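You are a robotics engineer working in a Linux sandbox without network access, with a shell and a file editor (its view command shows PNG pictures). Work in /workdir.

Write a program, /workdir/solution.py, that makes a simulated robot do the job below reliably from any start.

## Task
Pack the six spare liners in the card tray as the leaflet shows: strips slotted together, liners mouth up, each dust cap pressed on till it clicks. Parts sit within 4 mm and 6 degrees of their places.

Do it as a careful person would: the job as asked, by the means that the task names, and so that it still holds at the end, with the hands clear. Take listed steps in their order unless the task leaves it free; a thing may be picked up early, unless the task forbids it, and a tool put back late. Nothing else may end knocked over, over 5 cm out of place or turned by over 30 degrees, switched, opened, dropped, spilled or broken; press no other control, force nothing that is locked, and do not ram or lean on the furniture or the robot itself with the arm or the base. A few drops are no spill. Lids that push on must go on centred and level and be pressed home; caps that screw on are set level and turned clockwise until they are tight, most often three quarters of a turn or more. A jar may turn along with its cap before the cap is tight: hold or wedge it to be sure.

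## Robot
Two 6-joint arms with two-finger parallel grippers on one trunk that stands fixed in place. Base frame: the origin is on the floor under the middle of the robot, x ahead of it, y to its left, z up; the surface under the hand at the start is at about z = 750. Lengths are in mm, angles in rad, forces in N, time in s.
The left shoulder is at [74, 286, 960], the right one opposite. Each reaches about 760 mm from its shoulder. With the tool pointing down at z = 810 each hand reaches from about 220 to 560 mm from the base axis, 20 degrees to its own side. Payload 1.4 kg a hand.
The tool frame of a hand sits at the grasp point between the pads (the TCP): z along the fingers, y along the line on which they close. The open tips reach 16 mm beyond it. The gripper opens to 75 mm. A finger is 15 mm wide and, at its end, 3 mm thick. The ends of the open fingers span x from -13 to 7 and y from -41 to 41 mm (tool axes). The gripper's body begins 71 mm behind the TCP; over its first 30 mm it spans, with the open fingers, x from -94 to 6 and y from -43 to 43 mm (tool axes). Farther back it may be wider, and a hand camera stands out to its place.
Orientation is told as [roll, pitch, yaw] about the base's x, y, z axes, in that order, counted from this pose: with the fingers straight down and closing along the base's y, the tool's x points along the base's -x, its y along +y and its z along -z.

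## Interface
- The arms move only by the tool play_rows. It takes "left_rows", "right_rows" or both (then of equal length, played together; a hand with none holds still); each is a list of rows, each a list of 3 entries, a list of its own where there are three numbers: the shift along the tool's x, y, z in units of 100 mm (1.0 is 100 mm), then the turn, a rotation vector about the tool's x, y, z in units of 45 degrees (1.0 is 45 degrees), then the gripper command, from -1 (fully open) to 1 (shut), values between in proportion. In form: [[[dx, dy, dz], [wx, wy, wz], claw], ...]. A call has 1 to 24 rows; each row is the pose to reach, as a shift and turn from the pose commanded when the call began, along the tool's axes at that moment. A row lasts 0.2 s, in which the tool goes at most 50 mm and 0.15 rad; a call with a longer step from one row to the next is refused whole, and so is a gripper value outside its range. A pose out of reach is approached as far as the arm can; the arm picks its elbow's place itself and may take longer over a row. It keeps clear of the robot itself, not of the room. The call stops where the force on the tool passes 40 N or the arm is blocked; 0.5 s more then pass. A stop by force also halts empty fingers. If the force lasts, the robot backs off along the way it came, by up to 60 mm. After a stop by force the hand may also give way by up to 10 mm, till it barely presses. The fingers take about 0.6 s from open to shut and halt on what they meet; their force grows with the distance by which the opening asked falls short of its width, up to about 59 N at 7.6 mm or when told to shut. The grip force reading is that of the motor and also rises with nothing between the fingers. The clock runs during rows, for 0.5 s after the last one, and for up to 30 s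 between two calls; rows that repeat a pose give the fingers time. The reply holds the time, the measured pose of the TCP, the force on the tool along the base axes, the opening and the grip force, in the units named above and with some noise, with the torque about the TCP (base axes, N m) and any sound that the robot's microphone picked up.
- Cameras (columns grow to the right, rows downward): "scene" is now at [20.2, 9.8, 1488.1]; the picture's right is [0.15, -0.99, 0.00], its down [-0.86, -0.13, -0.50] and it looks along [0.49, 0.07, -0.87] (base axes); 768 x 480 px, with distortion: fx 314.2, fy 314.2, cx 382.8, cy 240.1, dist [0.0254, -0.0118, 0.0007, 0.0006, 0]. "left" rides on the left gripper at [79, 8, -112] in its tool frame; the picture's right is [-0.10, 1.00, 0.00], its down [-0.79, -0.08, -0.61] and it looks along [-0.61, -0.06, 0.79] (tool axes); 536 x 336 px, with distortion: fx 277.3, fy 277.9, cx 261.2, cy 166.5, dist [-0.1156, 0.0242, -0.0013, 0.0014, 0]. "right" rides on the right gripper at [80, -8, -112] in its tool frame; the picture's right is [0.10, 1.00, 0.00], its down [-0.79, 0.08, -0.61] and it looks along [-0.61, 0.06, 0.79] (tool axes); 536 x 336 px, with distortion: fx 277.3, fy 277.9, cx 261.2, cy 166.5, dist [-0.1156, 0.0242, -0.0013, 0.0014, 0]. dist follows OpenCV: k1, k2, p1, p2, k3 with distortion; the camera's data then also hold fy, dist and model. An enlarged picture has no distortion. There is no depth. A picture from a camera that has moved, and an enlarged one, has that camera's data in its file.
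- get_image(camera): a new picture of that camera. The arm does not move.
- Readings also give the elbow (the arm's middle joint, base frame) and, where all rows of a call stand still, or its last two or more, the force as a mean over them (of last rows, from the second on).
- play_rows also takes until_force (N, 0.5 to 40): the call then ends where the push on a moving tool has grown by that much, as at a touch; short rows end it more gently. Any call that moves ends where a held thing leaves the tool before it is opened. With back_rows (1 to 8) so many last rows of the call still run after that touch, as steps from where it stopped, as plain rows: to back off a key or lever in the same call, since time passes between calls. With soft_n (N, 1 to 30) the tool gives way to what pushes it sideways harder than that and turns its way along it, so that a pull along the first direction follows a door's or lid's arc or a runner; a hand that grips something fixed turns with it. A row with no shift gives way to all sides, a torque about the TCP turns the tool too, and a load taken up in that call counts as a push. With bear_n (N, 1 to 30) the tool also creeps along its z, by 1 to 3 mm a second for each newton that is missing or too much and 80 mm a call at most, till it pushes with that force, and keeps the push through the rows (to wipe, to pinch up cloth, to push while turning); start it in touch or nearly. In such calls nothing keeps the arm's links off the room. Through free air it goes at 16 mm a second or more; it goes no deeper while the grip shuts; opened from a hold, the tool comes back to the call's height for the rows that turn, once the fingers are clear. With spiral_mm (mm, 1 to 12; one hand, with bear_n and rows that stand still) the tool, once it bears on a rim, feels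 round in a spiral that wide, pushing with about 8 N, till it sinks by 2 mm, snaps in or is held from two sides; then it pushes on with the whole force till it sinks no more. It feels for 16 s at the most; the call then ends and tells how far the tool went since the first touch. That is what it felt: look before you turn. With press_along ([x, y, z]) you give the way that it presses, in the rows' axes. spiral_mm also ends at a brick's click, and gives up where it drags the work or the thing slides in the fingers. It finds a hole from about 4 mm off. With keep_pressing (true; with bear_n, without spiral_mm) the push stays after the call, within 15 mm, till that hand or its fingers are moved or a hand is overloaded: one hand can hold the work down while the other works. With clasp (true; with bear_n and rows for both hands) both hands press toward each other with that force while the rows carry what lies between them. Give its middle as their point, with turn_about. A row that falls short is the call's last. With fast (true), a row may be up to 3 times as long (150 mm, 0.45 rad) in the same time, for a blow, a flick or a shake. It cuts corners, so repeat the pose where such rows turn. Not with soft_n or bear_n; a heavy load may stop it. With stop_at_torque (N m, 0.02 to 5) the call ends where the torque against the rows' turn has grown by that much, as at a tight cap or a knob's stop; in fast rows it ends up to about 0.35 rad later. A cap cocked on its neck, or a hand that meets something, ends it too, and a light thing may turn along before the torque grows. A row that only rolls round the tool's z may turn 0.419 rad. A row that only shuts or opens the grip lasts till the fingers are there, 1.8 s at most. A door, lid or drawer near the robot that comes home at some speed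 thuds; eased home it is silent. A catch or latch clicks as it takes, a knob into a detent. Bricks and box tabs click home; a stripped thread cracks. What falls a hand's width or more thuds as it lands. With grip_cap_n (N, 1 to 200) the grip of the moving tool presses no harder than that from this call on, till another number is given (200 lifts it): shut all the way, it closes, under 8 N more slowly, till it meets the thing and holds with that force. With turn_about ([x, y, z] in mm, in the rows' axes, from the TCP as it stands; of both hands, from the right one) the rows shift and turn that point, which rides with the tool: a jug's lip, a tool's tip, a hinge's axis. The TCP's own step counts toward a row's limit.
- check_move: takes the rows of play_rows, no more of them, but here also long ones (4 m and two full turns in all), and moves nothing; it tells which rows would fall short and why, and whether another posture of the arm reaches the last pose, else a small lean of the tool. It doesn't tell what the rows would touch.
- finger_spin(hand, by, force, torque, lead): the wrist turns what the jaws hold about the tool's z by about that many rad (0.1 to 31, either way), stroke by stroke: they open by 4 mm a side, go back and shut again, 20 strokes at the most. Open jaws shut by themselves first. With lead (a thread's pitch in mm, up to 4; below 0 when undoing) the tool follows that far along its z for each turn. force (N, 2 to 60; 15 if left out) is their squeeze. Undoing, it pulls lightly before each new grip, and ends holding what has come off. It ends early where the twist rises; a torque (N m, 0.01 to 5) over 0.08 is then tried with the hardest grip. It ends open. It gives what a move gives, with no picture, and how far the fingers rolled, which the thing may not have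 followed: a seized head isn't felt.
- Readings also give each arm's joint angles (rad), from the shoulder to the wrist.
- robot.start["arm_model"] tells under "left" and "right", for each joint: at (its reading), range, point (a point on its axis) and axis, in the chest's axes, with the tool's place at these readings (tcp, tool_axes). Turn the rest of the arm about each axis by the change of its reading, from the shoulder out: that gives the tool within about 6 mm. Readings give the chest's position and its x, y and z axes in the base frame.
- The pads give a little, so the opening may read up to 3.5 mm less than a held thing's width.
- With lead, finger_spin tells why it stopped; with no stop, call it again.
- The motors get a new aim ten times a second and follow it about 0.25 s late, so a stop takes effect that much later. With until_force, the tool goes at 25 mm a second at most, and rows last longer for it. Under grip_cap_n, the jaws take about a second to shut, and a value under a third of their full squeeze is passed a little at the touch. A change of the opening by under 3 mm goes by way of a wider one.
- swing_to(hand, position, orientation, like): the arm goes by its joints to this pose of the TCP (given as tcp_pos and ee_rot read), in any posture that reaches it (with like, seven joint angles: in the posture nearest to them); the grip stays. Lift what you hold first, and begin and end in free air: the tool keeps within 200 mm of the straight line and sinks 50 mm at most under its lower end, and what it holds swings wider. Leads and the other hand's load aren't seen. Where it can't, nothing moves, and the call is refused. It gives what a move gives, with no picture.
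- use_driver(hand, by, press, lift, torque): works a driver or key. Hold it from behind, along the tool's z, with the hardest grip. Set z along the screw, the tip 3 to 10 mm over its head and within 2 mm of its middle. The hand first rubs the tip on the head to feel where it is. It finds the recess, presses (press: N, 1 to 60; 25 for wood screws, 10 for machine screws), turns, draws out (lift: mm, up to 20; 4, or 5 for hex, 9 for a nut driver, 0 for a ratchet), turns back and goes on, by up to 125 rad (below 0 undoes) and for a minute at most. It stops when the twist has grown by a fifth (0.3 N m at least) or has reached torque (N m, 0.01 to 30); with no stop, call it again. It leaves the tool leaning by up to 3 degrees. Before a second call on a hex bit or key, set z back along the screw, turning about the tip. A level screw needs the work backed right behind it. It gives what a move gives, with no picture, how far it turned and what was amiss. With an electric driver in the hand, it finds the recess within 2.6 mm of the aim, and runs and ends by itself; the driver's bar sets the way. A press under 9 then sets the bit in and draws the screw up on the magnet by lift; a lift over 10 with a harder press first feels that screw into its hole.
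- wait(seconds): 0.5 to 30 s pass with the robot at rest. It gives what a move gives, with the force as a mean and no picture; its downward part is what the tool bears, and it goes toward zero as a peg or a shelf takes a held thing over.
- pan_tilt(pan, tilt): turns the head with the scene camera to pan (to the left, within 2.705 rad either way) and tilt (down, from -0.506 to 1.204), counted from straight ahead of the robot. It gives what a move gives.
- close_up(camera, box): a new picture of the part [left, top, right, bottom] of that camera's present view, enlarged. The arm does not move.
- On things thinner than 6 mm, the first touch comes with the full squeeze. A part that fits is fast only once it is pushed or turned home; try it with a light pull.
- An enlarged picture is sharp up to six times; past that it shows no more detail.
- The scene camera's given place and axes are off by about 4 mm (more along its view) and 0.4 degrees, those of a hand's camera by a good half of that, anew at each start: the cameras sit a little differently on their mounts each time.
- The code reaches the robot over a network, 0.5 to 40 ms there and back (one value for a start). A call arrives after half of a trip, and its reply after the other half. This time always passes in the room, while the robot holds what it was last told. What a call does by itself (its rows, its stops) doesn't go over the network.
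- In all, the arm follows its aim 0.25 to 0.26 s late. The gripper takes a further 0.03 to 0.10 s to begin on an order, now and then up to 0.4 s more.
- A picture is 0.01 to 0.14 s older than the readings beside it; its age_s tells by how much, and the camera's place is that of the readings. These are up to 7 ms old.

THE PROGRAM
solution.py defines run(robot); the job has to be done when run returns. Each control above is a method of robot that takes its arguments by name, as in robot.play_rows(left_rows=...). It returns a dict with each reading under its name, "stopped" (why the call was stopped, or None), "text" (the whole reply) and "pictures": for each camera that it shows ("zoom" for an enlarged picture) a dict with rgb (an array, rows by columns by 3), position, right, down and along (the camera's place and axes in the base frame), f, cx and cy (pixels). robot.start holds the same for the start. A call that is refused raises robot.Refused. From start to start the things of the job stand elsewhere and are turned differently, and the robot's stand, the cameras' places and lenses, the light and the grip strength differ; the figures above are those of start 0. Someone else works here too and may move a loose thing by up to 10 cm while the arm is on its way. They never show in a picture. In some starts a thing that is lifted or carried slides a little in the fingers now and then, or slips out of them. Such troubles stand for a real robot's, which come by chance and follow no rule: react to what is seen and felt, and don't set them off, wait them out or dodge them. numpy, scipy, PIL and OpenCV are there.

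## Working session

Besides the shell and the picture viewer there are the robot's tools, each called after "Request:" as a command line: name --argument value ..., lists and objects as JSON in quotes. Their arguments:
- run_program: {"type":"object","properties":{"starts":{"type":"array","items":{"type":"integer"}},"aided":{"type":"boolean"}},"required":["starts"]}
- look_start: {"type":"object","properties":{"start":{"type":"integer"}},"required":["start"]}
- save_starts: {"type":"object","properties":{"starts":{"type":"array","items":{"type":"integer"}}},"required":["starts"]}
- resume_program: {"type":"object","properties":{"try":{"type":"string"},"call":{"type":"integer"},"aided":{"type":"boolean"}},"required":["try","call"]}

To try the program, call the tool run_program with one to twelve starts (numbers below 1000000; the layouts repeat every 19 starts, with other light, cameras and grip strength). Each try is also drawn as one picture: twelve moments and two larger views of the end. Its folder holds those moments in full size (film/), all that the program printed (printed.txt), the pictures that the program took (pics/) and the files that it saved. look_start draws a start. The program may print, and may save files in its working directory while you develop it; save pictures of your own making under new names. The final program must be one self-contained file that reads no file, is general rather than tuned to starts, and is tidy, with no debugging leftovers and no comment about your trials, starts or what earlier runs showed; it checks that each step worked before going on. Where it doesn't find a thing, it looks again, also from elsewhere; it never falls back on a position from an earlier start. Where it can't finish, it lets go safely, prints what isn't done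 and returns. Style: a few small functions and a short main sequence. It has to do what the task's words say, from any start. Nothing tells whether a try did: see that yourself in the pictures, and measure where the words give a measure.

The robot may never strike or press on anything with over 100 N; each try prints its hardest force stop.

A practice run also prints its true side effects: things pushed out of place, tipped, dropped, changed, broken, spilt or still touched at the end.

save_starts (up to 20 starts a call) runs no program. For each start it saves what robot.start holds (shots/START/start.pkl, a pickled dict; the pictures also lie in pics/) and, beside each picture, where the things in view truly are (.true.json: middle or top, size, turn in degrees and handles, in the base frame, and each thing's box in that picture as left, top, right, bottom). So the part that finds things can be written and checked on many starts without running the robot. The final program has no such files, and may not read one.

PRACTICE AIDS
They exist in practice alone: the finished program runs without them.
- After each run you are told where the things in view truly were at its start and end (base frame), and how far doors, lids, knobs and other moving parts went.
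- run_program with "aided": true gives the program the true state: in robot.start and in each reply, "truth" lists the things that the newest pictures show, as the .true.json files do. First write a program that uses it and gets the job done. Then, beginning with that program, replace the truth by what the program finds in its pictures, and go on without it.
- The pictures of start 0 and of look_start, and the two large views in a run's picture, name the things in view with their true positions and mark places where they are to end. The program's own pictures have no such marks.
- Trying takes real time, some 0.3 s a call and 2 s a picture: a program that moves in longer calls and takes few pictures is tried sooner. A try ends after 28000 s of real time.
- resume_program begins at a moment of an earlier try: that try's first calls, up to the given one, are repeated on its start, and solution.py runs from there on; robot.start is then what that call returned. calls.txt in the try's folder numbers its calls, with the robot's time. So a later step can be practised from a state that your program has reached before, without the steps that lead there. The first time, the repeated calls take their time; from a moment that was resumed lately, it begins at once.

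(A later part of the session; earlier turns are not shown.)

```bash
cd /workdir && cat src/c_vision.py src/d_survey.py
```

```text
# ---------------------------------------------------------------- pictures

EDGE_BINS = 16


class View:
    """A picture with the pose and the lens of its camera."""

    def __init__(self, picture, pose):
        self.rgb, self.pose, self.eye = picture["rgb"], pose, origin(pose)
        self.focal = np.array([picture["f"], picture.get("fy", picture["f"])])
        self.centre = np.array([picture["cx"], picture["cy"]])
        self.dist = np.array(picture.get("dist", np.zeros(5)), float)
        self.smooth = cv2.GaussianBlur(self.rgb.astype(np.float32), (0, 0), 1.0)
        self.blind = np.zeros(self.rgb.shape[:2], np.uint8)
        self._edge_maps = None

    def project(self, points):
        local = (np.asarray(points, float) - self.eye) @ self.pose[:3, :3]
        depth = np.maximum(local[..., 2], 1.0)
        x, y = local[..., 0] / depth, local[..., 1] / depth
        k1, k2, p1, p2, k3 = self.dist
        r = np.minimum(x * x + y * y, 4.0)
        gain = 1 + r * (k1 + r * (k2 + r * k3))
        bent = [x * gain + 2 * p1 * x * y + p2 * (r + 2 * x * x), y * gain + 2 * p2 * x * y + p1 * (r + 2 * y * y)]
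        return np.stack(bent, -1) * self.focal + self.centre

    def on_plane(self, pixels, height):
        """Where the rays of pixels meet a level plane."""
        flat = ((np.asarray(pixels, float) - self.centre) / self.focal).reshape(-1, 1, 2)
        flat = cv2.undistortPoints(flat, np.eye(3), self.dist)[:, 0]
        rays = np.c_[flat, np.ones(len(flat))] @ self.pose[:3, :3].T
        return (self.eye + rays * (height - self.eye[2]) / rays[:, 2:]).reshape(np.shape(pixels)[:-1] + (3,))

    def box_around(self, points):
        """The part of the picture to enlarge so that it shows the points; all of it if there are none."""
        size = np.array(self.rgb.shape[1::-1], float)
        pixels = np.array([0 * size, size]) if points is None else np.clip(self.project(points), 0, size)
        half = size / 2 * np.clip((np.ptp(pixels, axis=0) / size).max(), 0.17, 1)
        middle = np.clip((pixels.min(0) + pixels.max(0)) / 2, half, size - half)
        return np.r_[np.maximum(middle - half, 0), np.minimum(middle + half, size)].tolist()

    def shows(self, points):
        return sample(1 - self.blind, self.project(points)) > 0

    def colour(self, name):
        """The mask of one of the colours that the things have."""
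        r, g, b = np.moveaxis(self.smooth + 6, -1, 0)
        tests = {"green": lambda: (g > 1.16 * r) & (g > 0.93 * b),
                 "blue": lambda: (b > 1.5 * r) & (b > 1.2 * g),
                 "yellow": lambda: (g > 2.1 * b) & (r > g) & (r > 50),
                 "brown": lambda: (r > 1.12 * g) & (r > 1.35 * b) & (g < 2.1 * b),
                 "grey": lambda: (np.maximum(r, b) < 1.3 * g) & (g < 1.16 * r) & (g < 1.3 * b)}
        return tests[name]().astype(np.float32)

    def yellowness(self):
        """The same view, showing only how yellow each pixel is."""
        r, g, b = np.moveaxis(cv2.GaussianBlur((self.rgb / np.float32(255)) ** 2.2, (0, 0), 1.0), -1, 0)
        view = copy.copy(self)
        view.smooth, view._edge_maps = np.dstack([700 * np.maximum(np.minimum(r, g) - 2 * b, 0)] * 3), None
        return view

    def covered(self, things, margin):
        """The mask of the pixels that show these things or the robot."""
        mask = self.blind.copy()
        for thing in things:
            hull = thing.hull(margin)
            if ((hull - self.eye) @ self.pose[:3, 2]).min() > 10:
                cv2.fillConvexPoly(mask, cv2.convexHull(self.project(hull).astype(np.int32)), 1)
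        return mask

    def edge_maps(self):
        """For each direction of brightening, every pixel's distance to the nearest such edge."""
        if self._edge_maps is None:
            level = np.log(self.smooth + 30)
            dx, dy = cv2.Sobel(level, -1, 1, 0), cv2.Sobel(level, -1, 0, 1)
            best = (dx * dx + dy * dy).argmax(-1)[..., None]
            gx, gy = (np.take_along_axis(d, best, -1)[..., 0] for d in (dx, dy))
            sign = np.where(gx * dx[..., 0] + gy * dy[..., 0] < 0, -1000, 1000)
            floor = max(70, 2200 * np.median(np.hypot(gx, gy)))
            edge = cv2.Canny((gx * sign).astype(np.int16), (gy * sign).astype(np.int16), floor, 1.8 * floor, L2gradient=True)
            bins = np.arctan2(gy * sign, gx * sign) * EDGE_BINS / (2 * np.pi)
            self._edge_maps = np.empty((EDGE_BINS,) + edge.shape, np.uint8)
            for i in range(EDGE_BINS):
                other = (edge == 0) | (np.abs((bins - i + EDGE_BINS / 2) % EDGE_BINS - EDGE_BINS / 2) > 1)
                self._edge_maps[i] = np.minimum(cv2.distanceTransform(other.astype(np.uint8), cv2.DIST_L2, 3) * 4, 255)
        return self._edge_maps

    def edge_gaps(self, pixels, normals, signed):
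        """The distance from each pixel to an edge that runs the expected way."""
        maps = self.edge_maps()
        u = np.clip(pixels[..., 0] + 0.5, 0, maps.shape[2] - 1).astype(int)
        v = np.clip(pixels[..., 1] + 0.5, 0, maps.shape[1] - 1).astype(int)
        bins = np.round(heading(normals) * EDGE_BINS / (2 * np.pi)).astype(int)
        opposite = bins + np.where(signed, 0, EDGE_BINS // 2)
        return np.minimum(maps[bins % EDGE_BINS, v, u], maps[opposite % EDGE_BINS, v, u]) / 4

    def edge_offsets(self, pixels, normals, signed, reach):
        """How far along each normal the edge truly lies, and whether there is one."""
        steps = np.arange(-reach - 0.5, reach + 0.6, 0.125)
        profile = sample(self.smooth, pixels[:, None] + steps[:, None] * normals[:, None])
        slope, steps = profile[:, 8:] - profile[:, :-8], steps[4:-4]
        strength = length(slope) * ((slope[..., 0] > 0) | ~signed[:, None]) / (profile.mean((1, 2)) + 30)[:, None]
        strength = cv2.GaussianBlur(strength, (0, 1), 3, borderType=cv2.BORDER_REPLICATE)
        peaks = strength[:, 1:-1] * (strength[:, 1:-1] >= np.maximum(strength[:, 2:], strength[:, :-2]))
        best = (peaks * np.exp(-(steps[1:-1] / reach) ** 2)).argmax(1)
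        return steps[1:-1][best], peaks[np.arange(len(best)), best] > 0.02


def sample(image, pixels):
    """The image's values at pixels; zero outside of it."""
    flat = np.clip(pixels, -9, 9999).reshape(-1, 2).astype(np.float32)
    padded = np.resize(flat, (len(flat) // 1000 + 1, 1000, 2))
    values = cv2.remap(image, padded, None, cv2.INTER_LINEAR).reshape((-1,) + image.shape[2:])
    return values[:len(flat)].reshape(np.shape(pixels)[:-1] + image.shape[2:])


# ---------------------------------------------------------------- fitting outlines to pictures

def spread(*sigmas):
    """The covariance of a pose from three sigmas in mm and three in degrees."""
    return np.diag((np.array(sigmas) * [1, 1, 1, DEG, DEG, DEG]) ** 2 + 1e-12)


def transfer(covariance, pose):
    """The covariance of a frame's nudges as nudges of a frame in which the first has this pose."""
    rotation = pose[:3, :3]
    adjoint = np.block([[rotation, np.cross(origin(pose), rotation.T).T], [0 * rotation, rotation]])
    return adjoint @ covariance @ adjoint.T


def visible_outline(view, thing, others=(), outline=None):
    edges = (outline or OUTLINES[thing.kind])(carry(inverse(thing.pose), view.eye))
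    points = carry(thing.pose, edges[:, :3])
    seen = view.shows(points)
    for other in others:
        if other.distance(view.eye) > 2:
            seen &= ~other.hides(view.eye, points, 1.5)
    if thing.kind in ("tray", "holder"):
        seen &= ~thing.hides(view.eye, points, -0.8)
    return edges[seen]


def drawn(view, pose, edges):
    """An outline's pixels, its normals toward the brighter side, and where that side is known."""
    pixels = view.project(carry(pose, edges[..., :3]))
    along, bright = (view.project(carry(pose, edges[..., :3] + 0.2 * edges[..., k:k + 3])) - pixels for k in (3, 6))
    normals = unit(along[..., ::-1] * [1, -1])
    return pixels, normals * np.where((normals * bright).sum(-1) < 0, -1, 1)[..., None], edges[..., 6:].any(-1)


def pixel_slopes(view, pose, points):
    """How the points' pixels move with each of the six nudges of the pose."""
    pixels = view.project(carry(pose @ nudge(np.vstack([np.zeros(6), np.eye(6) * 1e-4])), points))
    return (pixels[1:] - pixels[0]) * 1e4


def rough_fit(view, pose, edges, covariance):
    """Searches the poses that the covariance allows for the one whose outline lies nearest to edges."""
    random = np.random.default_rng(0)
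    root = np.linalg.cholesky(covariance)
    edges = edges[::len(edges) // 130 + 1]
    tries, width = random.normal(size=(3000, 6)), 1.0
    tries[0] = 0
    sway = np.median(length(length(np.tensordot(root.T, pixel_slopes(view, pose, edges[:, :3]), 1)).T))
    _, normals, signed = drawn(view, pose, edges)
    while True:
        limit = np.clip(0.4 * sway * width, 2.5, 12)
        pixels = view.project(carry(pose @ nudge(tries @ root.T), edges[:, :3]))
        cost = np.minimum(view.edge_gaps(pixels, normals, signed) / limit, 1).mean(1) + 0.003 * (tries ** 2).sum(1)
        best = tries[np.argsort(cost)[:30]]
        if sway * width < 1.5:
            return pose @ nudge(root @ best[0])
        width *= 0.6
        fresh = random.multivariate_normal(np.zeros(6), np.cov(best.T) / 2 + np.eye(6) * (0.1 * width) ** 2, 900)
        tries = np.vstack([best, np.repeat(best, 30, 0) + fresh])


class Fit:
    """A thing's pose from a picture, with its information matrix and the share of its outline that was found."""

    def __init__(self, view, thing, covariance, others=(), outline=None):
        self.pose, self.support, self.count, self.information = thing.pose, 0.0, 0, np.zeros((6, 6))
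        edges = visible_outline(view, thing, others, outline)
        if len(edges) >= 12:
            self.pose = rough_fit(view, thing.pose, edges, covariance)
            edges = visible_outline(view, Thing(thing.kind, self.pose), others, outline)
        if len(edges) >= 12:
            for reach in (4, 3, 2.5, 2, 2):
                self.refine(view, edges, thing.pose, np.linalg.inv(covariance), reach)

    def refine(self, view, edges, expected, prior, reach):
        pixels, normals, signed = drawn(view, self.pose, edges)
        offsets, found = view.edge_offsets(pixels, normals, signed, reach)
        slopes = (pixel_slopes(view, self.pose, edges[:, :3]) * normals).sum(-1).T
        drift, step = as_step(inverse(expected) @ self.pose), np.zeros(6)
        for _ in range(4):
            weights = found / (1 + ((offsets - slopes @ step) / (0.25 * reach)) ** 2)
            self.information = slopes.T @ (slopes * weights[:, None])
            step = np.linalg.solve(self.information + prior, slopes.T @ (weights * offsets) - prior @ drift)
        self.pose = self.pose @ nudge(step)
        self.count = int((found & (np.abs(offsets - slopes @ step) < 1.2)).sum())
        self.support = self.count / len(edges)


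def widening_fit(view, thing, covariance, others=(), outline=None, enough=0.9):
    """A fit that looks ever farther from the expected pose while much of the outline is missing."""
    fits = []
    for scale in (1, 2.2, 4.5):
        fits.append(Fit(view, thing, scale ** 2 * covariance, others, outline))
        if fits[-1].support > enough:
            break
    return fits[np.argmax([fit.support - 0.04 * i for i, fit in enumerate(fits)])]


# ---------------------------------------------------------------- finding things in a wide view

FLAT = spread(8, 8, 3, 0.3, 0.3, 4)
# For each large thing: its colour, the height at which it has it, and the ways it may be turned.
FIXTURES = {"tray": ("brown", 40, turn(Z, np.arange(0, 180, 5) * DEG)),
            "holder": ("brown", 50, turn(Z, np.arange(-120, -59, 5) * DEG)),
            "rack": ("blue", 25, turn(Z, np.arange(60, 121, 5) * DEG)),
            "leaflet": ("grey", 0, turn(Z, np.arange(-30, 31, 3) * DEG) @ turn(Y, 30 * DEG))}


def camera_pose(picture):
    pose = shift(picture["position"])
    pose[:3, :3] = Rotation.from_matrix(np.array([picture[k] for k in ("right", "down", "along")]).T).as_matrix()
    return pose


def mosaic(tiles):
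    """Joins enlarged pictures of one camera into a single picture."""
    focal = min(tile["f"] for tile in tiles)
    spans = [(np.array([[0, 0], tile["rgb"].shape[1::-1]]) - [tile["cx"], tile["cy"]]) * focal / tile["f"] for tile in tiles]
    low, high = np.min(spans, (0, 1)), np.max(spans, (0, 1))
    rgb = np.zeros((int(high[1] - low[1]), int(high[0] - low[0]), 3), np.uint8)
    for tile, span in zip(tiles, spans):
        warp = np.c_[np.eye(2) * focal / tile["f"], span[0] - low]
        cv2.warpAffine(np.ascontiguousarray(tile["rgb"]), warp, rgb.shape[1::-1], rgb, cv2.INTER_CUBIC, cv2.BORDER_TRANSPARENT)
    return {"rgb": rgb, "f": focal, "cx": -low[0], "cy": -low[1]}


def blobs(mask, least):
    """The pixels of each connected patch of a mask, the largest first."""
    count, labels, stats, _ = cv2.connectedComponentsWithStats(mask.astype(np.uint8))
    large = [i for i in np.argsort(-stats[:, cv2.CC_STAT_AREA]) if i and stats[i, cv2.CC_STAT_AREA] >= least]
    return [np.argwhere(labels == i)[:, ::-1] for i in large]


def opened(mask, size):
    return cv2.morphologyEx(mask, cv2.MORPH_OPEN, cv2.getStructuringElement(cv2.MORPH_ELLIPSE, (size, size)))


def bench_points(height, step):
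    """A grid of points over all that the arms can reach."""
    return np.stack(np.meshgrid(np.arange(180, 820, step), np.arange(-620, 740, step), [height], indexing="ij"), -1)[:, :, 0]


def within_reach(points):
    return (points[..., 0] > 180) & (points[..., 1] > -560) & (np.hypot(points[..., 0] - 60, np.abs(points[..., 1]) - 300) < 780)


def find_fixture(view, kind):
    """The best match for a large thing's outline among the places that have its colour."""
    colour, height, stances = FIXTURES[kind]
    points = bench_points(BENCH + height, 7.0)
    share = cv2.blur(sample(view.colour(colour), view.project(points)), (13, 13))
    places = points[share > 0.3 * share.max()] - Z * height
    matches = []
    for stance in stances:
        edges = OUTLINES[kind](carry(inverse(stance), view.eye - places.mean(0)))
        poses = shift(places) @ stance
        cost = np.minimum(view.edge_gaps(*drawn(view, poses, edges[::len(edges) // 60])), 9).mean(1)
        matches += [(cost[i], poses[i]) for i in np.argsort(cost)[:2]]
    matches.sort(key=lambda match: match[0])
    best = max((Fit(view, Thing(kind, pose), FLAT) for _, pose in matches[:4]), key=lambda fit: fit.count)
    note("fixture", kind, best.support, best.count)
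    if best.support < 0.4:
        raise Trouble(f"the {kind} is not in sight")
    best.pose[:3, 3] = view.on_plane(view.project(origin(best.pose)), BENCH)
    return Thing(kind, best.pose)


def find_caps(view, known):
    """The caps on the bench, also those that are partly hidden."""
    mask = view.colour("yellow") * (1 - view.covered([thing for thing in known if thing.kind in ("leaflet", "liner", "cap")], 1))
    yellow, caps = view.yellowness(), []
    for pixels in blobs(opened(mask, 5), 100)[:12]:
        places = view.on_plane(pixels, BENCH + 0.8 * CAP_HEIGHT)
        for _ in range(3):
            places = places[np.all([cap.distance(places) > 7 for cap in caps] + [within_reach(places)], 0)]
            if len(places) < 100:
                break
            outermost = places[length(places - places.mean(0)).argmax()]
            guess = levelled(shift(places[length(places - outermost) < 48].mean(0)), BENCH)
            ray = np.r_[unit(origin(guess) - view.eye), 0, 0, 0]
            fit = Fit(yellow, Thing("cap", guess), spread(7, 7, 0.5, 0.1, 0.1, 0) + np.outer(ray, ray) * 15 ** 2, known, cap_silhouette)
            if fit.support < 0.7 or fit.count < 16 or any(cap.distance(origin(fit.pose)) < 12 for cap in caps):
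                break
            caps.append(Thing("cap", shift(view.on_plane(view.project(origin(fit.pose)), BENCH))))
    return caps


def strangeness(view, known):
    """For each pixel: -1 on the bare bench, 1 where something unknown hides it, 0 where it is not to be seen."""
    green, bench = view.colour("green"), 0 * view.blind
    patches = blobs(opened(green, 9), 400)
    if patches:
        cv2.fillConvexPoly(bench, cv2.convexHull(np.vstack(patches)), 1)
    return ((1 - green) * bench * (1 - view.covered(known, 3)) - green).astype(np.float32)


def liner_match(view, strange, poses):
    """How well liners at these poses explain a view. They are mirrors: only what reflects no bench stands out from it."""
    heights, angles = grid(np.r_[1, 3, 7, 12:125:8], np.arange(20) * np.pi / 10)
    radii, above = (np.interp(heights + rise, *PROFILES["liner"].T) for rise in (0, 0.1))
    out = np.stack([np.cos(angles + heights), np.sin(angles + heights), 0 * angles], -1)
    points, normals = out * radii[:, None] + Z * heights[:, None], unit(out - Z * 10 * (above - radii)[:, None])
    eyes = carry(inverse(poses), view.eye)
    rays = unit(points - eyes[:, None])
    facing = np.maximum(-(rays * normals).sum(-1), 0)
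    upward = ((rays + 2 * facing[..., None] * normals) * poses[:, None, 2, :3]).sum(-1) > 0
    seen = sample(strange, view.project(carry(poses, points)))
    area = (facing * radii / 7 * np.where(upward, np.minimum(seen, 2 * seen), 0.6 * np.maximum(seen, 0))).mean(1)
    pixels, across, signed = drawn(view, poses, np.concatenate([lip_outline(eyes), flank_outline(eyes)], 1))
    gaps = view.edge_gaps(pixels, across, signed) * (length(eyes) / view.focal[0])[:, None]
    found = np.maximum(1 - gaps / 2.5, 0) * sample(1 - view.blind, pixels)
    return area + 0.2 * found[:, :72].mean(1) + 0.8 * found[:, 72:].mean(1)


def find_upright_liners(view, known):
    """The standing liners, found by their lips."""
    tops = bench_points(BENCH + LINER_HEIGHT, 2.0)
    grey = cv2.blur(sample(view.colour("grey") * (1 - view.blind), view.project(tops)), (13, 13))
    places = tops[(grey > 0.35) & within_reach(tops)] - Z * LINER_HEIGHT
    rims = np.vstack([circle(radius, LINER_HEIGHT - 2, 0, 14) for radius in (17, 12.5)])
    cost = np.minimum(view.edge_gaps(*drawn(view, shift(places), rims)), 5).mean(1)
    places, strange, liners = places[np.argsort(cost)], strangeness(view, known), []
    for _ in range(14):
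        if len(places):
            fit = Fit(view, Thing("liner", shift(places[0])), spread(1.5, 1.5, 0.1, 0.1, 0.1, 0), outline=lip_outline)
            if fit.support > 0.6 and liner_match(view, strange, fit.pose[None]) > 0.45:
                liners.append(Thing("liner", levelled(fit.pose, BENCH)))
                note("up", liner_match(view, strange, fit.pose[None])[0])
            places = places[length(places - places[0]) > 54]
    return liners


def resting(x, y, bearing, lean):
    """The pose of a liner that touches the bench, from the place of its middle and the way it leans."""
    heights, radii = PROFILES["liner"].T
    rise = (np.multiply.outer(np.cos(lean), LINER_HEIGHT / 2 - heights) + np.multiply.outer(np.sin(lean), radii)).max(-1)
    return shift(x, y, BENCH + rise) @ turn(Z, bearing) @ turn(Y, lean) @ shift(0, 0, -LINER_HEIGHT / 2)


def fit_fallen_liner(views, known, place):
    """The lying or leaning pose near a place that best explains the views, and how well it does."""
    random = np.random.default_rng(0)
    strange, spheres = [strangeness(view, known) for view in views], Thing("liner", np.eye(4)).spheres()
    tries = random.uniform([-45, -45, -np.pi, 0.3], [45, 45, np.pi, 2.4], (5000, 4)) + np.r_[place[:2], 0, 0]
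    for width in 0.75 ** np.arange(9):
        tries[:, 3] = np.clip(tries[:, 3], 0, np.pi / 2)
        poses = resting(*tries.T)
        room = room_around(carry(poses, spheres[:, :3])[:, :, None], spheres[:, 3:], known)
        scores = np.mean([liner_match(view, odd, poses) for view, odd in zip(views, strange)], 0)
        scores += np.minimum(room.min(1) + 6, 0) / 30 + np.where(tries[:, 3] == np.pi / 2, 0.05, -np.maximum(room[:, 2:].min(1) - 25, 0) / 60)
        best = tries[np.argsort(-scores)[:40]]
        tries = np.vstack([best, np.repeat(best, 20, 0) + random.normal(size=(800, 4)) * [7, 7, 0.2, 0.2] * width])
    return resting(*best[0]), scores.max()


def find_fallen_liners(view, known, count):
    """Up to so many lying or leaning liners, where something unknown hides the bench."""
    liners, grey = [], view.colour("grey")
    for carton in blobs(opened(view.colour("brown"), 9), 6000):
        cv2.fillConvexPoly(grey, cv2.convexHull(carton), 0)
    for _ in range(count):
        patches = blobs(opened(strangeness(view, known + liners), 15) > 0, 500)
        places = [view.on_plane(pixels.mean(0), BENCH + 40) for pixels in patches if sample(grey, pixels).mean() > 0.3]
        fits = [fit_fallen_liner([view], known + liners, place) for place in [p for p in places if within_reach(p)][:3]]
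        pose, score = max(fits, key=lambda fit: fit[1], default=(None, 0))
        note("fallen", *[(f[1],*f[0][:2,3].round()) for f in fits])
        if score < 0.7:
            break
        liners.append(Thing("liner", pose))
    return liners
```

```bash
cd /workdir && cat src/e_arm.py src/f_plan.py
```

```text
# ---------------------------------------------------------------- an arm

OPEN = 75.0
FRICTION = np.array([0.2, 0.7, 0.45, 0.35, 0.35, 0.38]) * DEG     # how far each joint trails its command
STIFFNESS = np.array([80, 80, 80, 10, 10, 10]) * 1e3             # N mm per rad
# What sets the true hand apart from its reading: the base's shift, the joints' offsets,
# their sag under weight and the camera's shift and turn on its mount.
USUAL_ERRORS = np.r_[np.zeros(9), np.full(6, 0.3 * DEG), np.zeros(6)]
ERROR_SIGMAS = np.r_[7, 7, 3, np.full(6, 1.8 * DEG), np.full(6, 0.3 * DEG), np.full(3, 2.0), np.full(3, 0.25 * DEG)]
MODEL_NOISE = spread(0.7, 0.7, 0.7, 0.2, 0.2, 0.2)
# The corners of what a hand's camera sees of its own hand.
FINGER = np.vstack([np.transpose(grid(*spans)) for spans in
                    (((-9, 9), (-2, 6), 18), ((-37, 9), (-2, 11), -15), ((-90, 9), (-2, 34), -71))])
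PALM = np.transpose(grid((-95, 9), (-48, 48), (-62, -110)))


def hand_spheres(opening):
    """The fingers, gripper and camera as spheres (x, y, z, radius) in the tool's frame."""
    spheres = [(x, y, -84, 19) for x in (-78, -44, -10) for y in (-28, 0, 28)]
    spheres += [(-44, 0, z, 33) for z in (-112, -140, -166)] + [(10, 0, -126, 22), (45, 0, -126, 22), (84, 0, -124, 24)]
    for z in (14, 6, -3, -14, -26, -40, -56):
        radius = np.interp(z, (-63, -15, 15), (12.5, 3.5, 1.5))
        back = np.interp(z, (-58, -38, 15), (-94, -55, -6))
        for x in np.linspace(back + radius, 6 - radius, int((6 - back) / (2 * radius + 6)) + 1):
            spheres += [(x, side * (opening / 2 + radius), z, radius) for side in (-1, 1)]
    return np.array(spheres)


def row_count(poses, stride):
    """How many rows lie between the first of these poses and each of them, at a stride in mm."""
    steps = inverse(poses[:-1]) @ poses[1:]
    turned = Rotation.from_matrix(steps[:, :3, :3]).magnitude()
    return np.r_[0, np.cumsum(np.maximum(length(origin(steps)), 330 * turned) / stride + 1e-9)]


class Arm:
    """Moves one arm along joint paths, making up for friction and for the error of its readings."""

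    def __init__(self, robot, side):
        self.robot, self.side = robot, side
        outward = 1 if side == "left" else -1
        self.base = np.array([60, 300 * outward, 960.0])
        self.parked = np.array([1.45 * outward, -0.25, -0.1, 1.2, 0, 0])
        self.read(robot.start)
        self.lead, self.burden = np.zeros((2, 6))     # command minus reading: against friction, and against the load's weight
        self.opening, self.held, self.clicked = OPEN, None, False
        picture = robot.start["pictures"][side]
        self.mount = inverse(joint_frames(self.base, self.joints)[-1]) @ camera_pose(picture)
        self.mount[:3, 3] = 79.5, 7.8 * outward, -112
        self.lens = View(picture, np.eye(4))
        self.errors, self.error_covariance, self.sightings = USUAL_ERRORS, np.diag(ERROR_SIGMAS ** 2), []

    def read(self, reply):
        value = lambda name: reply[f"{self.side}_{name}"]
        roll, pitch, yaw = value("ee_rot")
        self.joints = solve_joints(self.base, shift(value("tcp_pos")) @ turn(Z, yaw) @ turn(Y, pitch) @ turn(X, roll) @ DOWN)
        self.width, self.force = value("gripper_width"), np.array(value("force"))

    # ---- where the hand truly is

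    def joint_errors(self, joints, errors):
        frames = joint_frames(self.base, np.nan_to_num(joints))
        weights = [(2, origin(frames[2])), (3, origin(frames[3])), (6, carry(frames[6], (-30, 0, -110)))]
        levers = [sum(at - origin(frames[i]) for last, at in weights if i < last) for i in range(6)]
        torques = [(np.cross(Z, levers[i]) * (frames[i][..., :3, :3] @ JOINT_AXES[i])).sum(-1) / 100 for i in range(6)]
        return errors[..., 3:9] + errors[..., 9:15] * np.stack(torques, -1)

    def frames(self, joints, errors=None):
        errors = self.errors if errors is None else errors
        return joint_frames(self.base + errors[..., :3], joints + self.joint_errors(joints, errors))

    def camera(self, joints, errors):
        return self.frames(joints, errors)[-1] @ self.mount @ nudge(errors[..., 15:])

    @property
    def pose(self):
        return self.frames(self.joints)[-1]

    @property
    def load(self):
        """What it holds, where it now is."""
        return Thing(self.held.kind, self.pose @ self.held.pose)

    def joints_for(self, poses, margin=0.0):
        """The readings at which the tool truly has these poses; NaN where it can't."""
        true = solve_joints(self.base + self.errors[:3], poses)
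        joints = true - self.joint_errors(true - self.errors[3:9], self.errors)
        inside = ((joints > JOINT_LOW + margin) & (joints < JOINT_HIGH - margin)).all(-1)
        return np.where(inside[..., None], joints, np.nan)

    def camera_slopes(self, joints, frame):
        """How the errors shift and turn a frame that rides with the camera."""
        cameras = self.camera(joints, self.errors + np.vstack([0 * ERROR_SIGMAS, np.diag(ERROR_SIGMAS) * 1e-3]))
        return as_step(inverse(frame) @ cameras[1:] @ inverse(cameras[0]) @ frame).T / (ERROR_SIGMAS * 1e-3)

    def doubt(self, view, frame):
        """The covariance with which a frame may seem displaced in a view of this hand's camera."""
        slopes = self.camera_slopes(view.joints, frame)
        return slopes @ self.error_covariance @ slopes.T + transfer(MODEL_NOISE, inverse(frame) @ view.pose)

    def learn(self, view, fit, true_pose):
        """Fits the errors anew, with one more sighting of a thing whose pose is known."""
        noise = np.linalg.inv(fit.information + np.eye(6) * 1e-4) + transfer(MODEL_NOISE, inverse(fit.pose) @ view.pose)
        self.sightings.append((view.joints, inverse(view.pose) @ fit.pose, true_pose, np.linalg.inv(noise)))
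        for _ in range(4):
            information = np.diag(ERROR_SIGMAS ** -2.0)
            pull = information @ (USUAL_ERRORS - self.errors)
            for joints, seen, true, weight in self.sightings:
                seeming = self.camera(joints, self.errors) @ seen
                slopes, miss = self.camera_slopes(joints, seeming), as_step(inverse(seeming) @ true)
                information, pull = information + slopes.T @ weight @ slopes, pull + slopes.T @ weight @ miss
            self.error_covariance = np.linalg.inv(information)
            self.errors = self.errors + self.error_covariance @ pull

    def look(self, points=None):
        """A view from the hand's camera, enlarged around the points if there are any."""
        seen = None if points is None else carry(inverse(self.camera(self.joints, self.errors)), points)
        picture = self.robot.close_up(camera=self.side, box=self.lens.box_around(seen))["pictures"]["zoom"]
        view = View(picture, self.camera(self.joints, self.errors))
        view.joints, view.tool = self.joints, self.pose
        finger = FINGER + Y * self.width / 2
        for corners in (finger, finger * [1, -1, 1], PALM):
            cv2.fillConvexPoly(view.blind, cv2.convexHull(view.project(carry(view.tool, corners)).astype(np.int32)), 1)
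        return view

    # ---- moving

    def play(self, commands, **options):
        """Plays rows that end at these commanded joint angles."""
        first = np.array([self.joints + self.lead, commands[0]])
        commands = np.vstack([np.linspace(*first, int(row_count(joint_frames(self.base, first)[-1], 44)[-1]) + 2)[1:-1], commands])
        for part in np.array_split(commands, (len(commands) + 23) // 24):
            self.send(part, options)

    def send(self, commands, options):
        joints = np.vstack([self.joints + self.lead, commands])
        weight = LINER_WEIGHT if self.held and self.held.kind == "liner" else 0
        burdens = self.slopes(0 * Z, joints)[:, 2] * weight / STIFFNESS
        burdens[0] = self.burden
        poses = joint_frames(self.base, joints + burdens)[-1]
        steps = as_step(inverse(poses[0]) @ poses[1:])
        rows = [[(step[:3] / 100).tolist(), (step[3:] / (45 * DEG)).tolist(), 1 - 2 * self.opening / OPEN] for step in steps]
        reply = self.robot.play_rows(**{f"{self.side}_rows": rows}, **options)
        self.read(reply)
        self.clicked |= any(sound in reply["text"].partition("heard:")[2] for sound in ("snap", "click"))
        self.lead, self.burden = commands[-1] - self.joints, burdens[-1]
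        if reply["stopped"] or "out of reach" in reply["text"]:
            self.lead, self.burden = np.zeros((2, 6))
            raise Trouble(f"the {self.side} arm {reply['stopped'] or 'fell short of its aim'}")

    def drive(self, stops, touching):
        """Plays a row for each of these joint angles, with the command as far ahead as friction holds the joint back."""
        leads = [np.clip(self.lead, -FRICTION, FRICTION)]
        for move in np.diff(np.vstack([self.joints, stops]), axis=0):
            leads.append(np.clip(leads[-1] + 1.5 * move, -FRICTION, FRICTION))
        for commands in np.array_split(stops + leads[1:], (len(stops) + 23) // 24):
            self.play(commands)
        if not touching:
            self.lead = np.where(np.abs(leads[-1]) < FRICTION, np.clip(self.lead, -FRICTION, FRICTION), leads[-1])

    def follow(self, path, stride=36.0, touching=False):
        """Goes through joint angles, easing in and out."""
        path = np.vstack([self.joints, path])
        path = np.vstack([np.linspace(a, b, 2 + int(np.abs(b - a).max() / 0.02)) for a, b in zip(path, path[1:])])
        along = row_count(joint_frames(self.base, path)[-1], stride)
        ramp = np.arange(1, int(along[-1] + min(along[-1], 2)) + 3)
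        pace = np.cumsum(np.minimum(np.minimum(ramp, ramp[::-1]), 3))
        self.drive(np.stack([np.interp(pace / pace[-1] * along[-1], along, column) for column in path.T], -1), touching)

    def reach(self, poses):
        joints = self.joints_for(poses)
        if np.isnan(joints).any():
            raise Trouble(f"a pose is out of the {self.side} arm's reach")
        return joints

    def line_to(self, pose, stride=20.0, touching=False):
        self.follow(self.reach(between(self.pose, pose, np.linspace(0.25, 1, 4))), stride, touching)

    def settle(self, pose, tolerance=1.5, tries=5):
        """Corrects what friction left over, in free air."""
        for _ in range(tries):
            miss = as_step(inverse(pose) @ self.pose)
            if length(miss[:3]) < tolerance and length(miss[3:]) < tolerance / 120:
                return
            self.follow([0.3 * self.joints + 0.7 * self.reach(pose)])

    def slopes(self, point, joints=None):
        """How a point that rides with the tool moves with each joint."""
        frames = joint_frames(self.base, self.joints if joints is None else joints)
        return np.stack([np.cross(frame[..., :3, :3] @ axis, carry(frames[-1], point) - origin(frame))
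                         for frame, axis in zip(frames, JOINT_AXES)], -1)

    def rub(self, point, pivot, stroke, sink):
        """Rubs a point of what it holds to and fro with the light joints, while the shoulder leans on it by sink mm."""
        slopes = self.slopes(point)
        task = np.vstack([slopes, 0.25 * self.slopes(pivot), np.diag([30, 900, 900, 30, 30, 20])])
        move = np.linalg.lstsq(task, np.r_[stroke, np.zeros(9)], rcond=None)[0]
        lead = np.array([0, FRICTION[1] - sink / slopes[2, 1], 0.5 * FRICTION[2], 0, 0, 0])
        rows = np.arange(1, 25)[:, None]
        easing, shares = np.minimum(rows / 3, 1), np.interp(rows, (1, 6, 16, 23, 24), (0, 1, -1, 0.3, 0))
        self.play(self.joints + self.lead + easing * (lead - self.lead) + shares * move)

    def press(self, point, force):
        """Bends the soft joints by just so much that a point riding with the tool presses down with this force."""
        lead = self.slopes(point).T @ (-force * Z) / STIFFNESS
        self.play(self.joints + np.linspace(self.lead, lead + np.clip(lead, -FRICTION, FRICTION), 6)[1:])

    def grip(self, opening, force=200):
        self.opening = float(opening)
        self.play(np.tile(self.joints + self.lead, (4, 1)), grip_cap_n=force)


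# ---------------------------------------------------------------- keeping clear

# The links as spheres: the joint that carries each, its place in that joint's frame, its radius.
LINK_SPHERES = [(1, (0, 0, 170), 42), (2, (0, 0, 0), 50), (2, (65, 0, 60), 40), (2, (125, 0, 60), 38),
                (2, (185, 0, 60), 38), (3, (0, 0, 0), 45), (3, (74, 0, 55), 42)]
FAR = 60.0


def room_around(centres, radii, things):
    """For each set of spheres, its least distance from the things, up to FAR."""
    room = np.full(centres.shape[:-1], FAR)
    for thing in things:
        near = np.ones(room.shape, bool)
        if thing.kind in PROFILES:
            near = np.abs(centres - origin(thing.pose)).max(-1) < PROFILES[thing.kind][-1, 0] + 30 + radii + FAR
        room[near] = np.minimum(room[near], thing.distance(centres[near]) - np.broadcast_to(radii, room.shape)[near])
    return room.min(-1)


def arm_spheres(arm, joints, opening, held=None):
    frames = arm.frames(joints)
    hand = np.vstack([hand_spheres(opening)] + ([held.spheres()] if held else []))
    links = np.stack([carry(frames[joint], at) for joint, at, _ in LINK_SPHERES], -2)
    return np.concatenate([carry(frames[-1], hand[:, :3]), links], -2), np.r_[hand[:, 3], [r for _, _, r in LINK_SPHERES]]


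def own_room(arm, centres, radii):
    """How far the hand keeps off the deck, the shoulder and the upper arm, and the wrist off the first joint's axis."""
    hand, links, radii = centres[:, :-len(LINK_SPHERES)], centres[:, -len(LINK_SPHERES):], radii[:-len(LINK_SPHERES)]
    gaps = [Thing("deck", shift(0, 0, BENCH)).distance(hand) - 38, length(hand - arm.base + 20 * Z) - 95, length(hand - links[:, :1]) - 75]
    return np.minimum((np.min(gaps, 0) - radii).min(-1), length(links[:, -2:, :2] - arm.base[:2]).min(-1) - 60)


def clearance(arm, joints, things, opening, held=None):
    """The least room around the arm at each row of joint angles; far below zero where it can't get there."""
    valid = ~np.isnan(joints[..., 0])
    room = np.full(valid.shape, -99.0)
    if valid.any():
        centres, radii = arm_spheres(arm, joints[valid], opening, held)
        above_bench = centres[..., 2] - radii - BENCH
        above_bench[(radii < 10) & (above_bench > 0)] = FAR       # the fingers may come close
        own = own_room(arm, centres, radii)
        room[valid] = np.min([room_around(centres, radii, things), above_bench.min(-1), np.where(own > 0, FAR, own)], 0)
    return room


def plan_route(arm, goal, things):
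    """Joint angles to pass on the way to the goal: the shortest of many routes that keeps well clear."""
    random = np.random.default_rng(0)
    ends = np.array([arm.joints, goal])
    end_room = clearance(arm, ends, things, arm.width, arm.held)
    end_places = origin(arm.frames(ends)[-1])
    for wanted, scatter in ((45, 0.0), (45, 0.2), (25, 0.3), (10, 0.5)):
        heights = random.uniform(0, 1, (60, 2, 1)) ** 2
        heights[0] = 0
        raised = ends + heights * [0, -0.7, 0, 0.2, 0, 0] + random.normal(0, scatter, (60, 2, 6))
        raised[..., 1] = np.maximum(raised[..., 1], min(-0.6, *ends[:, 1]))
        corners = np.insert(np.tile(ends, (60, 1, 1)), [1, 1], np.clip(raised, JOINT_LOW + 0.03, JOINT_HIGH - 0.03), 1)
        routes = np.concatenate([np.linspace(corners[:, i], corners[:, i + 1], count, axis=1) for i, count in enumerate((10, 36, 10))], 1)
        places = origin(arm.frames(routes)[-1])
        for i in np.argsort(length(np.diff(places, axis=1)).sum(1)):
            away = length(places[i, :, None] - end_places)
            needed = np.minimum(wanted, np.minimum(np.maximum(end_room, 0) + 0.12 * away, end_room + 0.6 * away).min(1) - 1)
            high_enough = places[i, :, 2].min() > min(BENCH + 130, end_places[:, 2].min() - 3)
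            if high_enough and (clearance(arm, routes[i], things, arm.width, arm.held) >= needed).all():
                return corners[i, 1:]
    raise Trouble(f"no clear route for the {arm.side} arm")


def viewpoints(arm, target, things, count):
    """Postures, as unlike one another as can be, from which the hand's camera faces a point."""
    azimuth, slant, roll, distance = grid(np.arange(-90, 91, 15) * DEG, np.arange(10, 56, 15) * DEG,
                                          np.arange(-75, 76, 25) * DEG, (290, 350))
    cameras = (shift(target) @ turn(Z, heading(target - arm.base) + azimuth) @ turn(Y, np.pi - slant)
               @ shift(0, 0, -distance) @ turn(Z, np.pi / 2 + roll) @ turn(X, -12 * DEG))
    joints = arm.joints_for(cameras @ inverse(arm.mount), 0.12)
    joints = joints[(clearance(arm, joints, things, OPEN) > 45) & (origin(cameras @ inverse(arm.mount))[:, 2] > BENCH + 150)]
    if not len(joints):
        return []
    chosen = [joints[length(joints - joints.mean(0)).argmin()]]
    while len(chosen) < count:
        unlike = length((joints[:, None] - chosen) * [2, 2, 2, 1.5, 1, 0.5]).min(1)
        chosen.append(joints[unlike.argmax()])
    return chosen


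# ---------------------------------------------------------------- choosing grips

# The opening to pick a thing with and to let go with, the width it reads when held, how far
# the hand stands back before and after, how high it lifts and from how high it comes down.
Handling = collections.namedtuple("Handling", "opening release width back lift drop")
HANDLING = {"long strip": Handling(30, 20, 3, 60, 30, 95), "short strip": Handling(30, 20, 3, 60, 30, 95),
            "liner": Handling(75, 63, 55.5, 90, 40, 88), "cap": Handling(66, 50, 38.5, 50, 25, 40),
            "tray": Handling(34, 26, 7, 55, 0, 0)}
SPINS = np.arange(-180, 180, 15) * DEG

# Ways to hold a thing: the tool's pose in its frame on closing and once it hangs free, and the cost of each.
Grips = collections.namedtuple("Grips", "closing holding cost")
Carry = collections.namedtuple("Carry", "cost arm thing closing holding place", defaults=(None,) * 5)
NO_CARRY = Carry(np.inf)


def strip_grips(strip):
    """A far strip is met at a slant and only by its top edge, so that it can swing into line as it leaves the rails."""
    spots = (0, -CELL, CELL) if strip.kind == "long strip" else (-30, 30)
    along, flip, pitch, slant = grid(spots, (0, np.pi), np.arange(-55, 31, 5) * DEG, np.arange(-24, 25, 4) * DEG)
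    askew = np.abs(slant) > 5 * DEG
    overlap = np.where(askew, 12, 28)
    hinge = shift(along, 0, STRIP_HEIGHT - overlap / 2)
    tool = shift(0, 0, 15.5 - overlap / 2) @ turn(Z, flip) @ turn(Y, pitch) @ DOWN
    cost = 12 * np.abs(slant) + askew + 3 * (pitch + 20 * DEG) ** 2 + np.abs(along) / 40
    return Grips(hinge @ shift(0, 3 * askew * np.sign(slant), 0) @ turn(X, slant) @ tool, hinge @ tool, cost)


def round_grips(height, spin, pitch, depth, cost):
    """Grips across a round thing, which touch it depth mm beyond the tool's point."""
    tool = shift(0, 0, height) @ turn(Z, spin) @ turn(Y, pitch) @ DOWN @ shift(0, 0, -depth)
    return Grips(tool, tool, cost)


def liner_grips(liner):
    if tilt(liner.pose) < 10 * DEG:
        spin, pitch = grid(SPINS, np.arange(-55, 1, 5) * DEG)
        return round_grips(80, spin, pitch, 6, (pitch + 15 * DEG) ** 2)
    height, side, roll, pitch = grid((45, 78), (0, np.pi), np.arange(-20, 21, 10) * DEG, np.arange(-145, 146, 10) * DEG)
    return round_grips(height, side + roll, pitch, 4, np.abs(roll) + 0.3 * np.abs(pitch))


def cap_grips(cap):
    spin, pitch = grid(np.arange(-180, 180, 7.5) * DEG, np.r_[-50:-40:2.5, -40:6:5] * DEG)
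    return round_grips(9, spin, pitch, 11, 3 * (pitch + 12 * DEG) ** 2)


def tray_grips(tray):
    walls = np.array([shift(x, 67.5, 53) for x in (-CELL, 0, CELL)] + [shift(100, y, 53) @ turn(Z, 90 * DEG) for y in (-32, 32)])
    side, wall, flip, pitch = grid((0, np.pi), range(len(walls)), (0, np.pi), np.arange(-50, 21, 10) * DEG)
    tool = turn(Z, side) @ walls[wall] @ turn(Z, flip) @ turn(Y, pitch) @ DOWN
    return Grips(tool, tool, pitch ** 2)


GRIPS = {"long strip": strip_grips, "short strip": strip_grips, "liner": liner_grips, "cap": cap_grips, "tray": tray_grips}


def strain(joints):
    """A cost that grows toward the joints' limits; infinite beyond them."""
    spare = np.minimum(joints - JOINT_LOW, JOINT_HIGH - joints)
    return np.nan_to_num((8 * np.maximum([0.3, 0.3, 0.55, 0.25, 0.25, 0.25] - spare, 0) ** 2).sum(-1), nan=np.inf)


def crowding(room, wanted):
    return np.where(room > 0.3 * wanted, 4 * np.maximum(1 - room / wanted, 0) ** 2, np.inf)


def awkwardness(arm, stages, others, opening, wanted):
    """The cost of each way through these stages of tool poses, from the joints' strain and the lack of room."""
    joints = arm.joints_for(np.array(stages), 0.04)
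    cost = strain(joints).max(0)
    able = cost < np.inf
    cost[able] += crowding(clearance(arm, joints[:, able], others, opening).min(0), wanted)
    return cost


def slides_freely(thing, goal, others):
    """Whether a thing can slide to a pose without coming close, or closer, to any other."""
    spheres = Thing(thing.kind, np.eye(4)).spheres()
    way = carry(between(thing.pose, goal, np.linspace(0, 1, 9)), spheres[:, :3])
    rooms = np.array([room_around(way, spheres[:, 3], [other]) for other in others])
    return (rooms >= np.minimum(rooms[:, :1] - 0.5, 12)).all()


def cheapest(carries):
    return min([NO_CARRY, *carries], key=lambda plan: plan.cost)


def usable_grips(arm, thing, others):
    """The grips with which the arm can pick the thing up, or the one by which it already holds it."""
    if thing is arm.held:
        return Grips(inverse(thing.pose)[None], inverse(thing.pose)[None], np.zeros(1))
    way, grips = HANDLING[thing.kind], GRIPS[thing.kind](thing)
    picks = thing.pose @ grips.closing
    cost = grips.cost + awkwardness(arm, [picks, picks @ shift(0, 0, -way.back), shift(0, 0, way.lift) @ picks], others, way.opening, 14)
    able = cost < np.inf
    cost[able] += crowding(clearance(arm, arm.joints_for(picks)[able], [thing], way.opening), 4)
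    best = np.argsort(cost)[:min(200, (cost < np.inf).sum())]
    return Grips(grips.closing[best], grips.holding[best], cost[best])


def plan_carry(arm, thing, others, places, place_costs=0.0):
    """The cheapest way for an arm to take a thing to one of the places."""
    way, grips = HANDLING[thing.kind], usable_grips(arm, thing, others)
    grip, place = grid(range(len(grips.cost)), range(len(places)))
    if not len(grip):
        return NO_CARRY
    tools = places[place] @ grips.holding[grip]
    joints = arm.joints_for(np.array([tools, tools @ shift(0, 0, -way.back), shift(0, 0, way.drop) @ tools]), 0.06)
    cost = grips.cost[grip] + (place_costs + np.zeros(len(places)))[place] + strain(joints).max(0)
    order = np.argsort(cost)[:(cost < np.inf).sum()]
    best = NO_CARRY
    for batch in np.array_split(order, len(order) // 150 + 1):
        if not len(batch) or best.cost < cost[batch[0]] + 0.2:
            break
        total = cost[batch] + crowding(clearance(arm, joints[:, batch], others, way.release).min(0), 9)
        i = batch[total.argmin()]
        best = cheapest([best, Carry(total.min(), arm, thing, grips.closing[grip[i]], grips.holding[grip[i]], places[place[i]])])
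    return best
```

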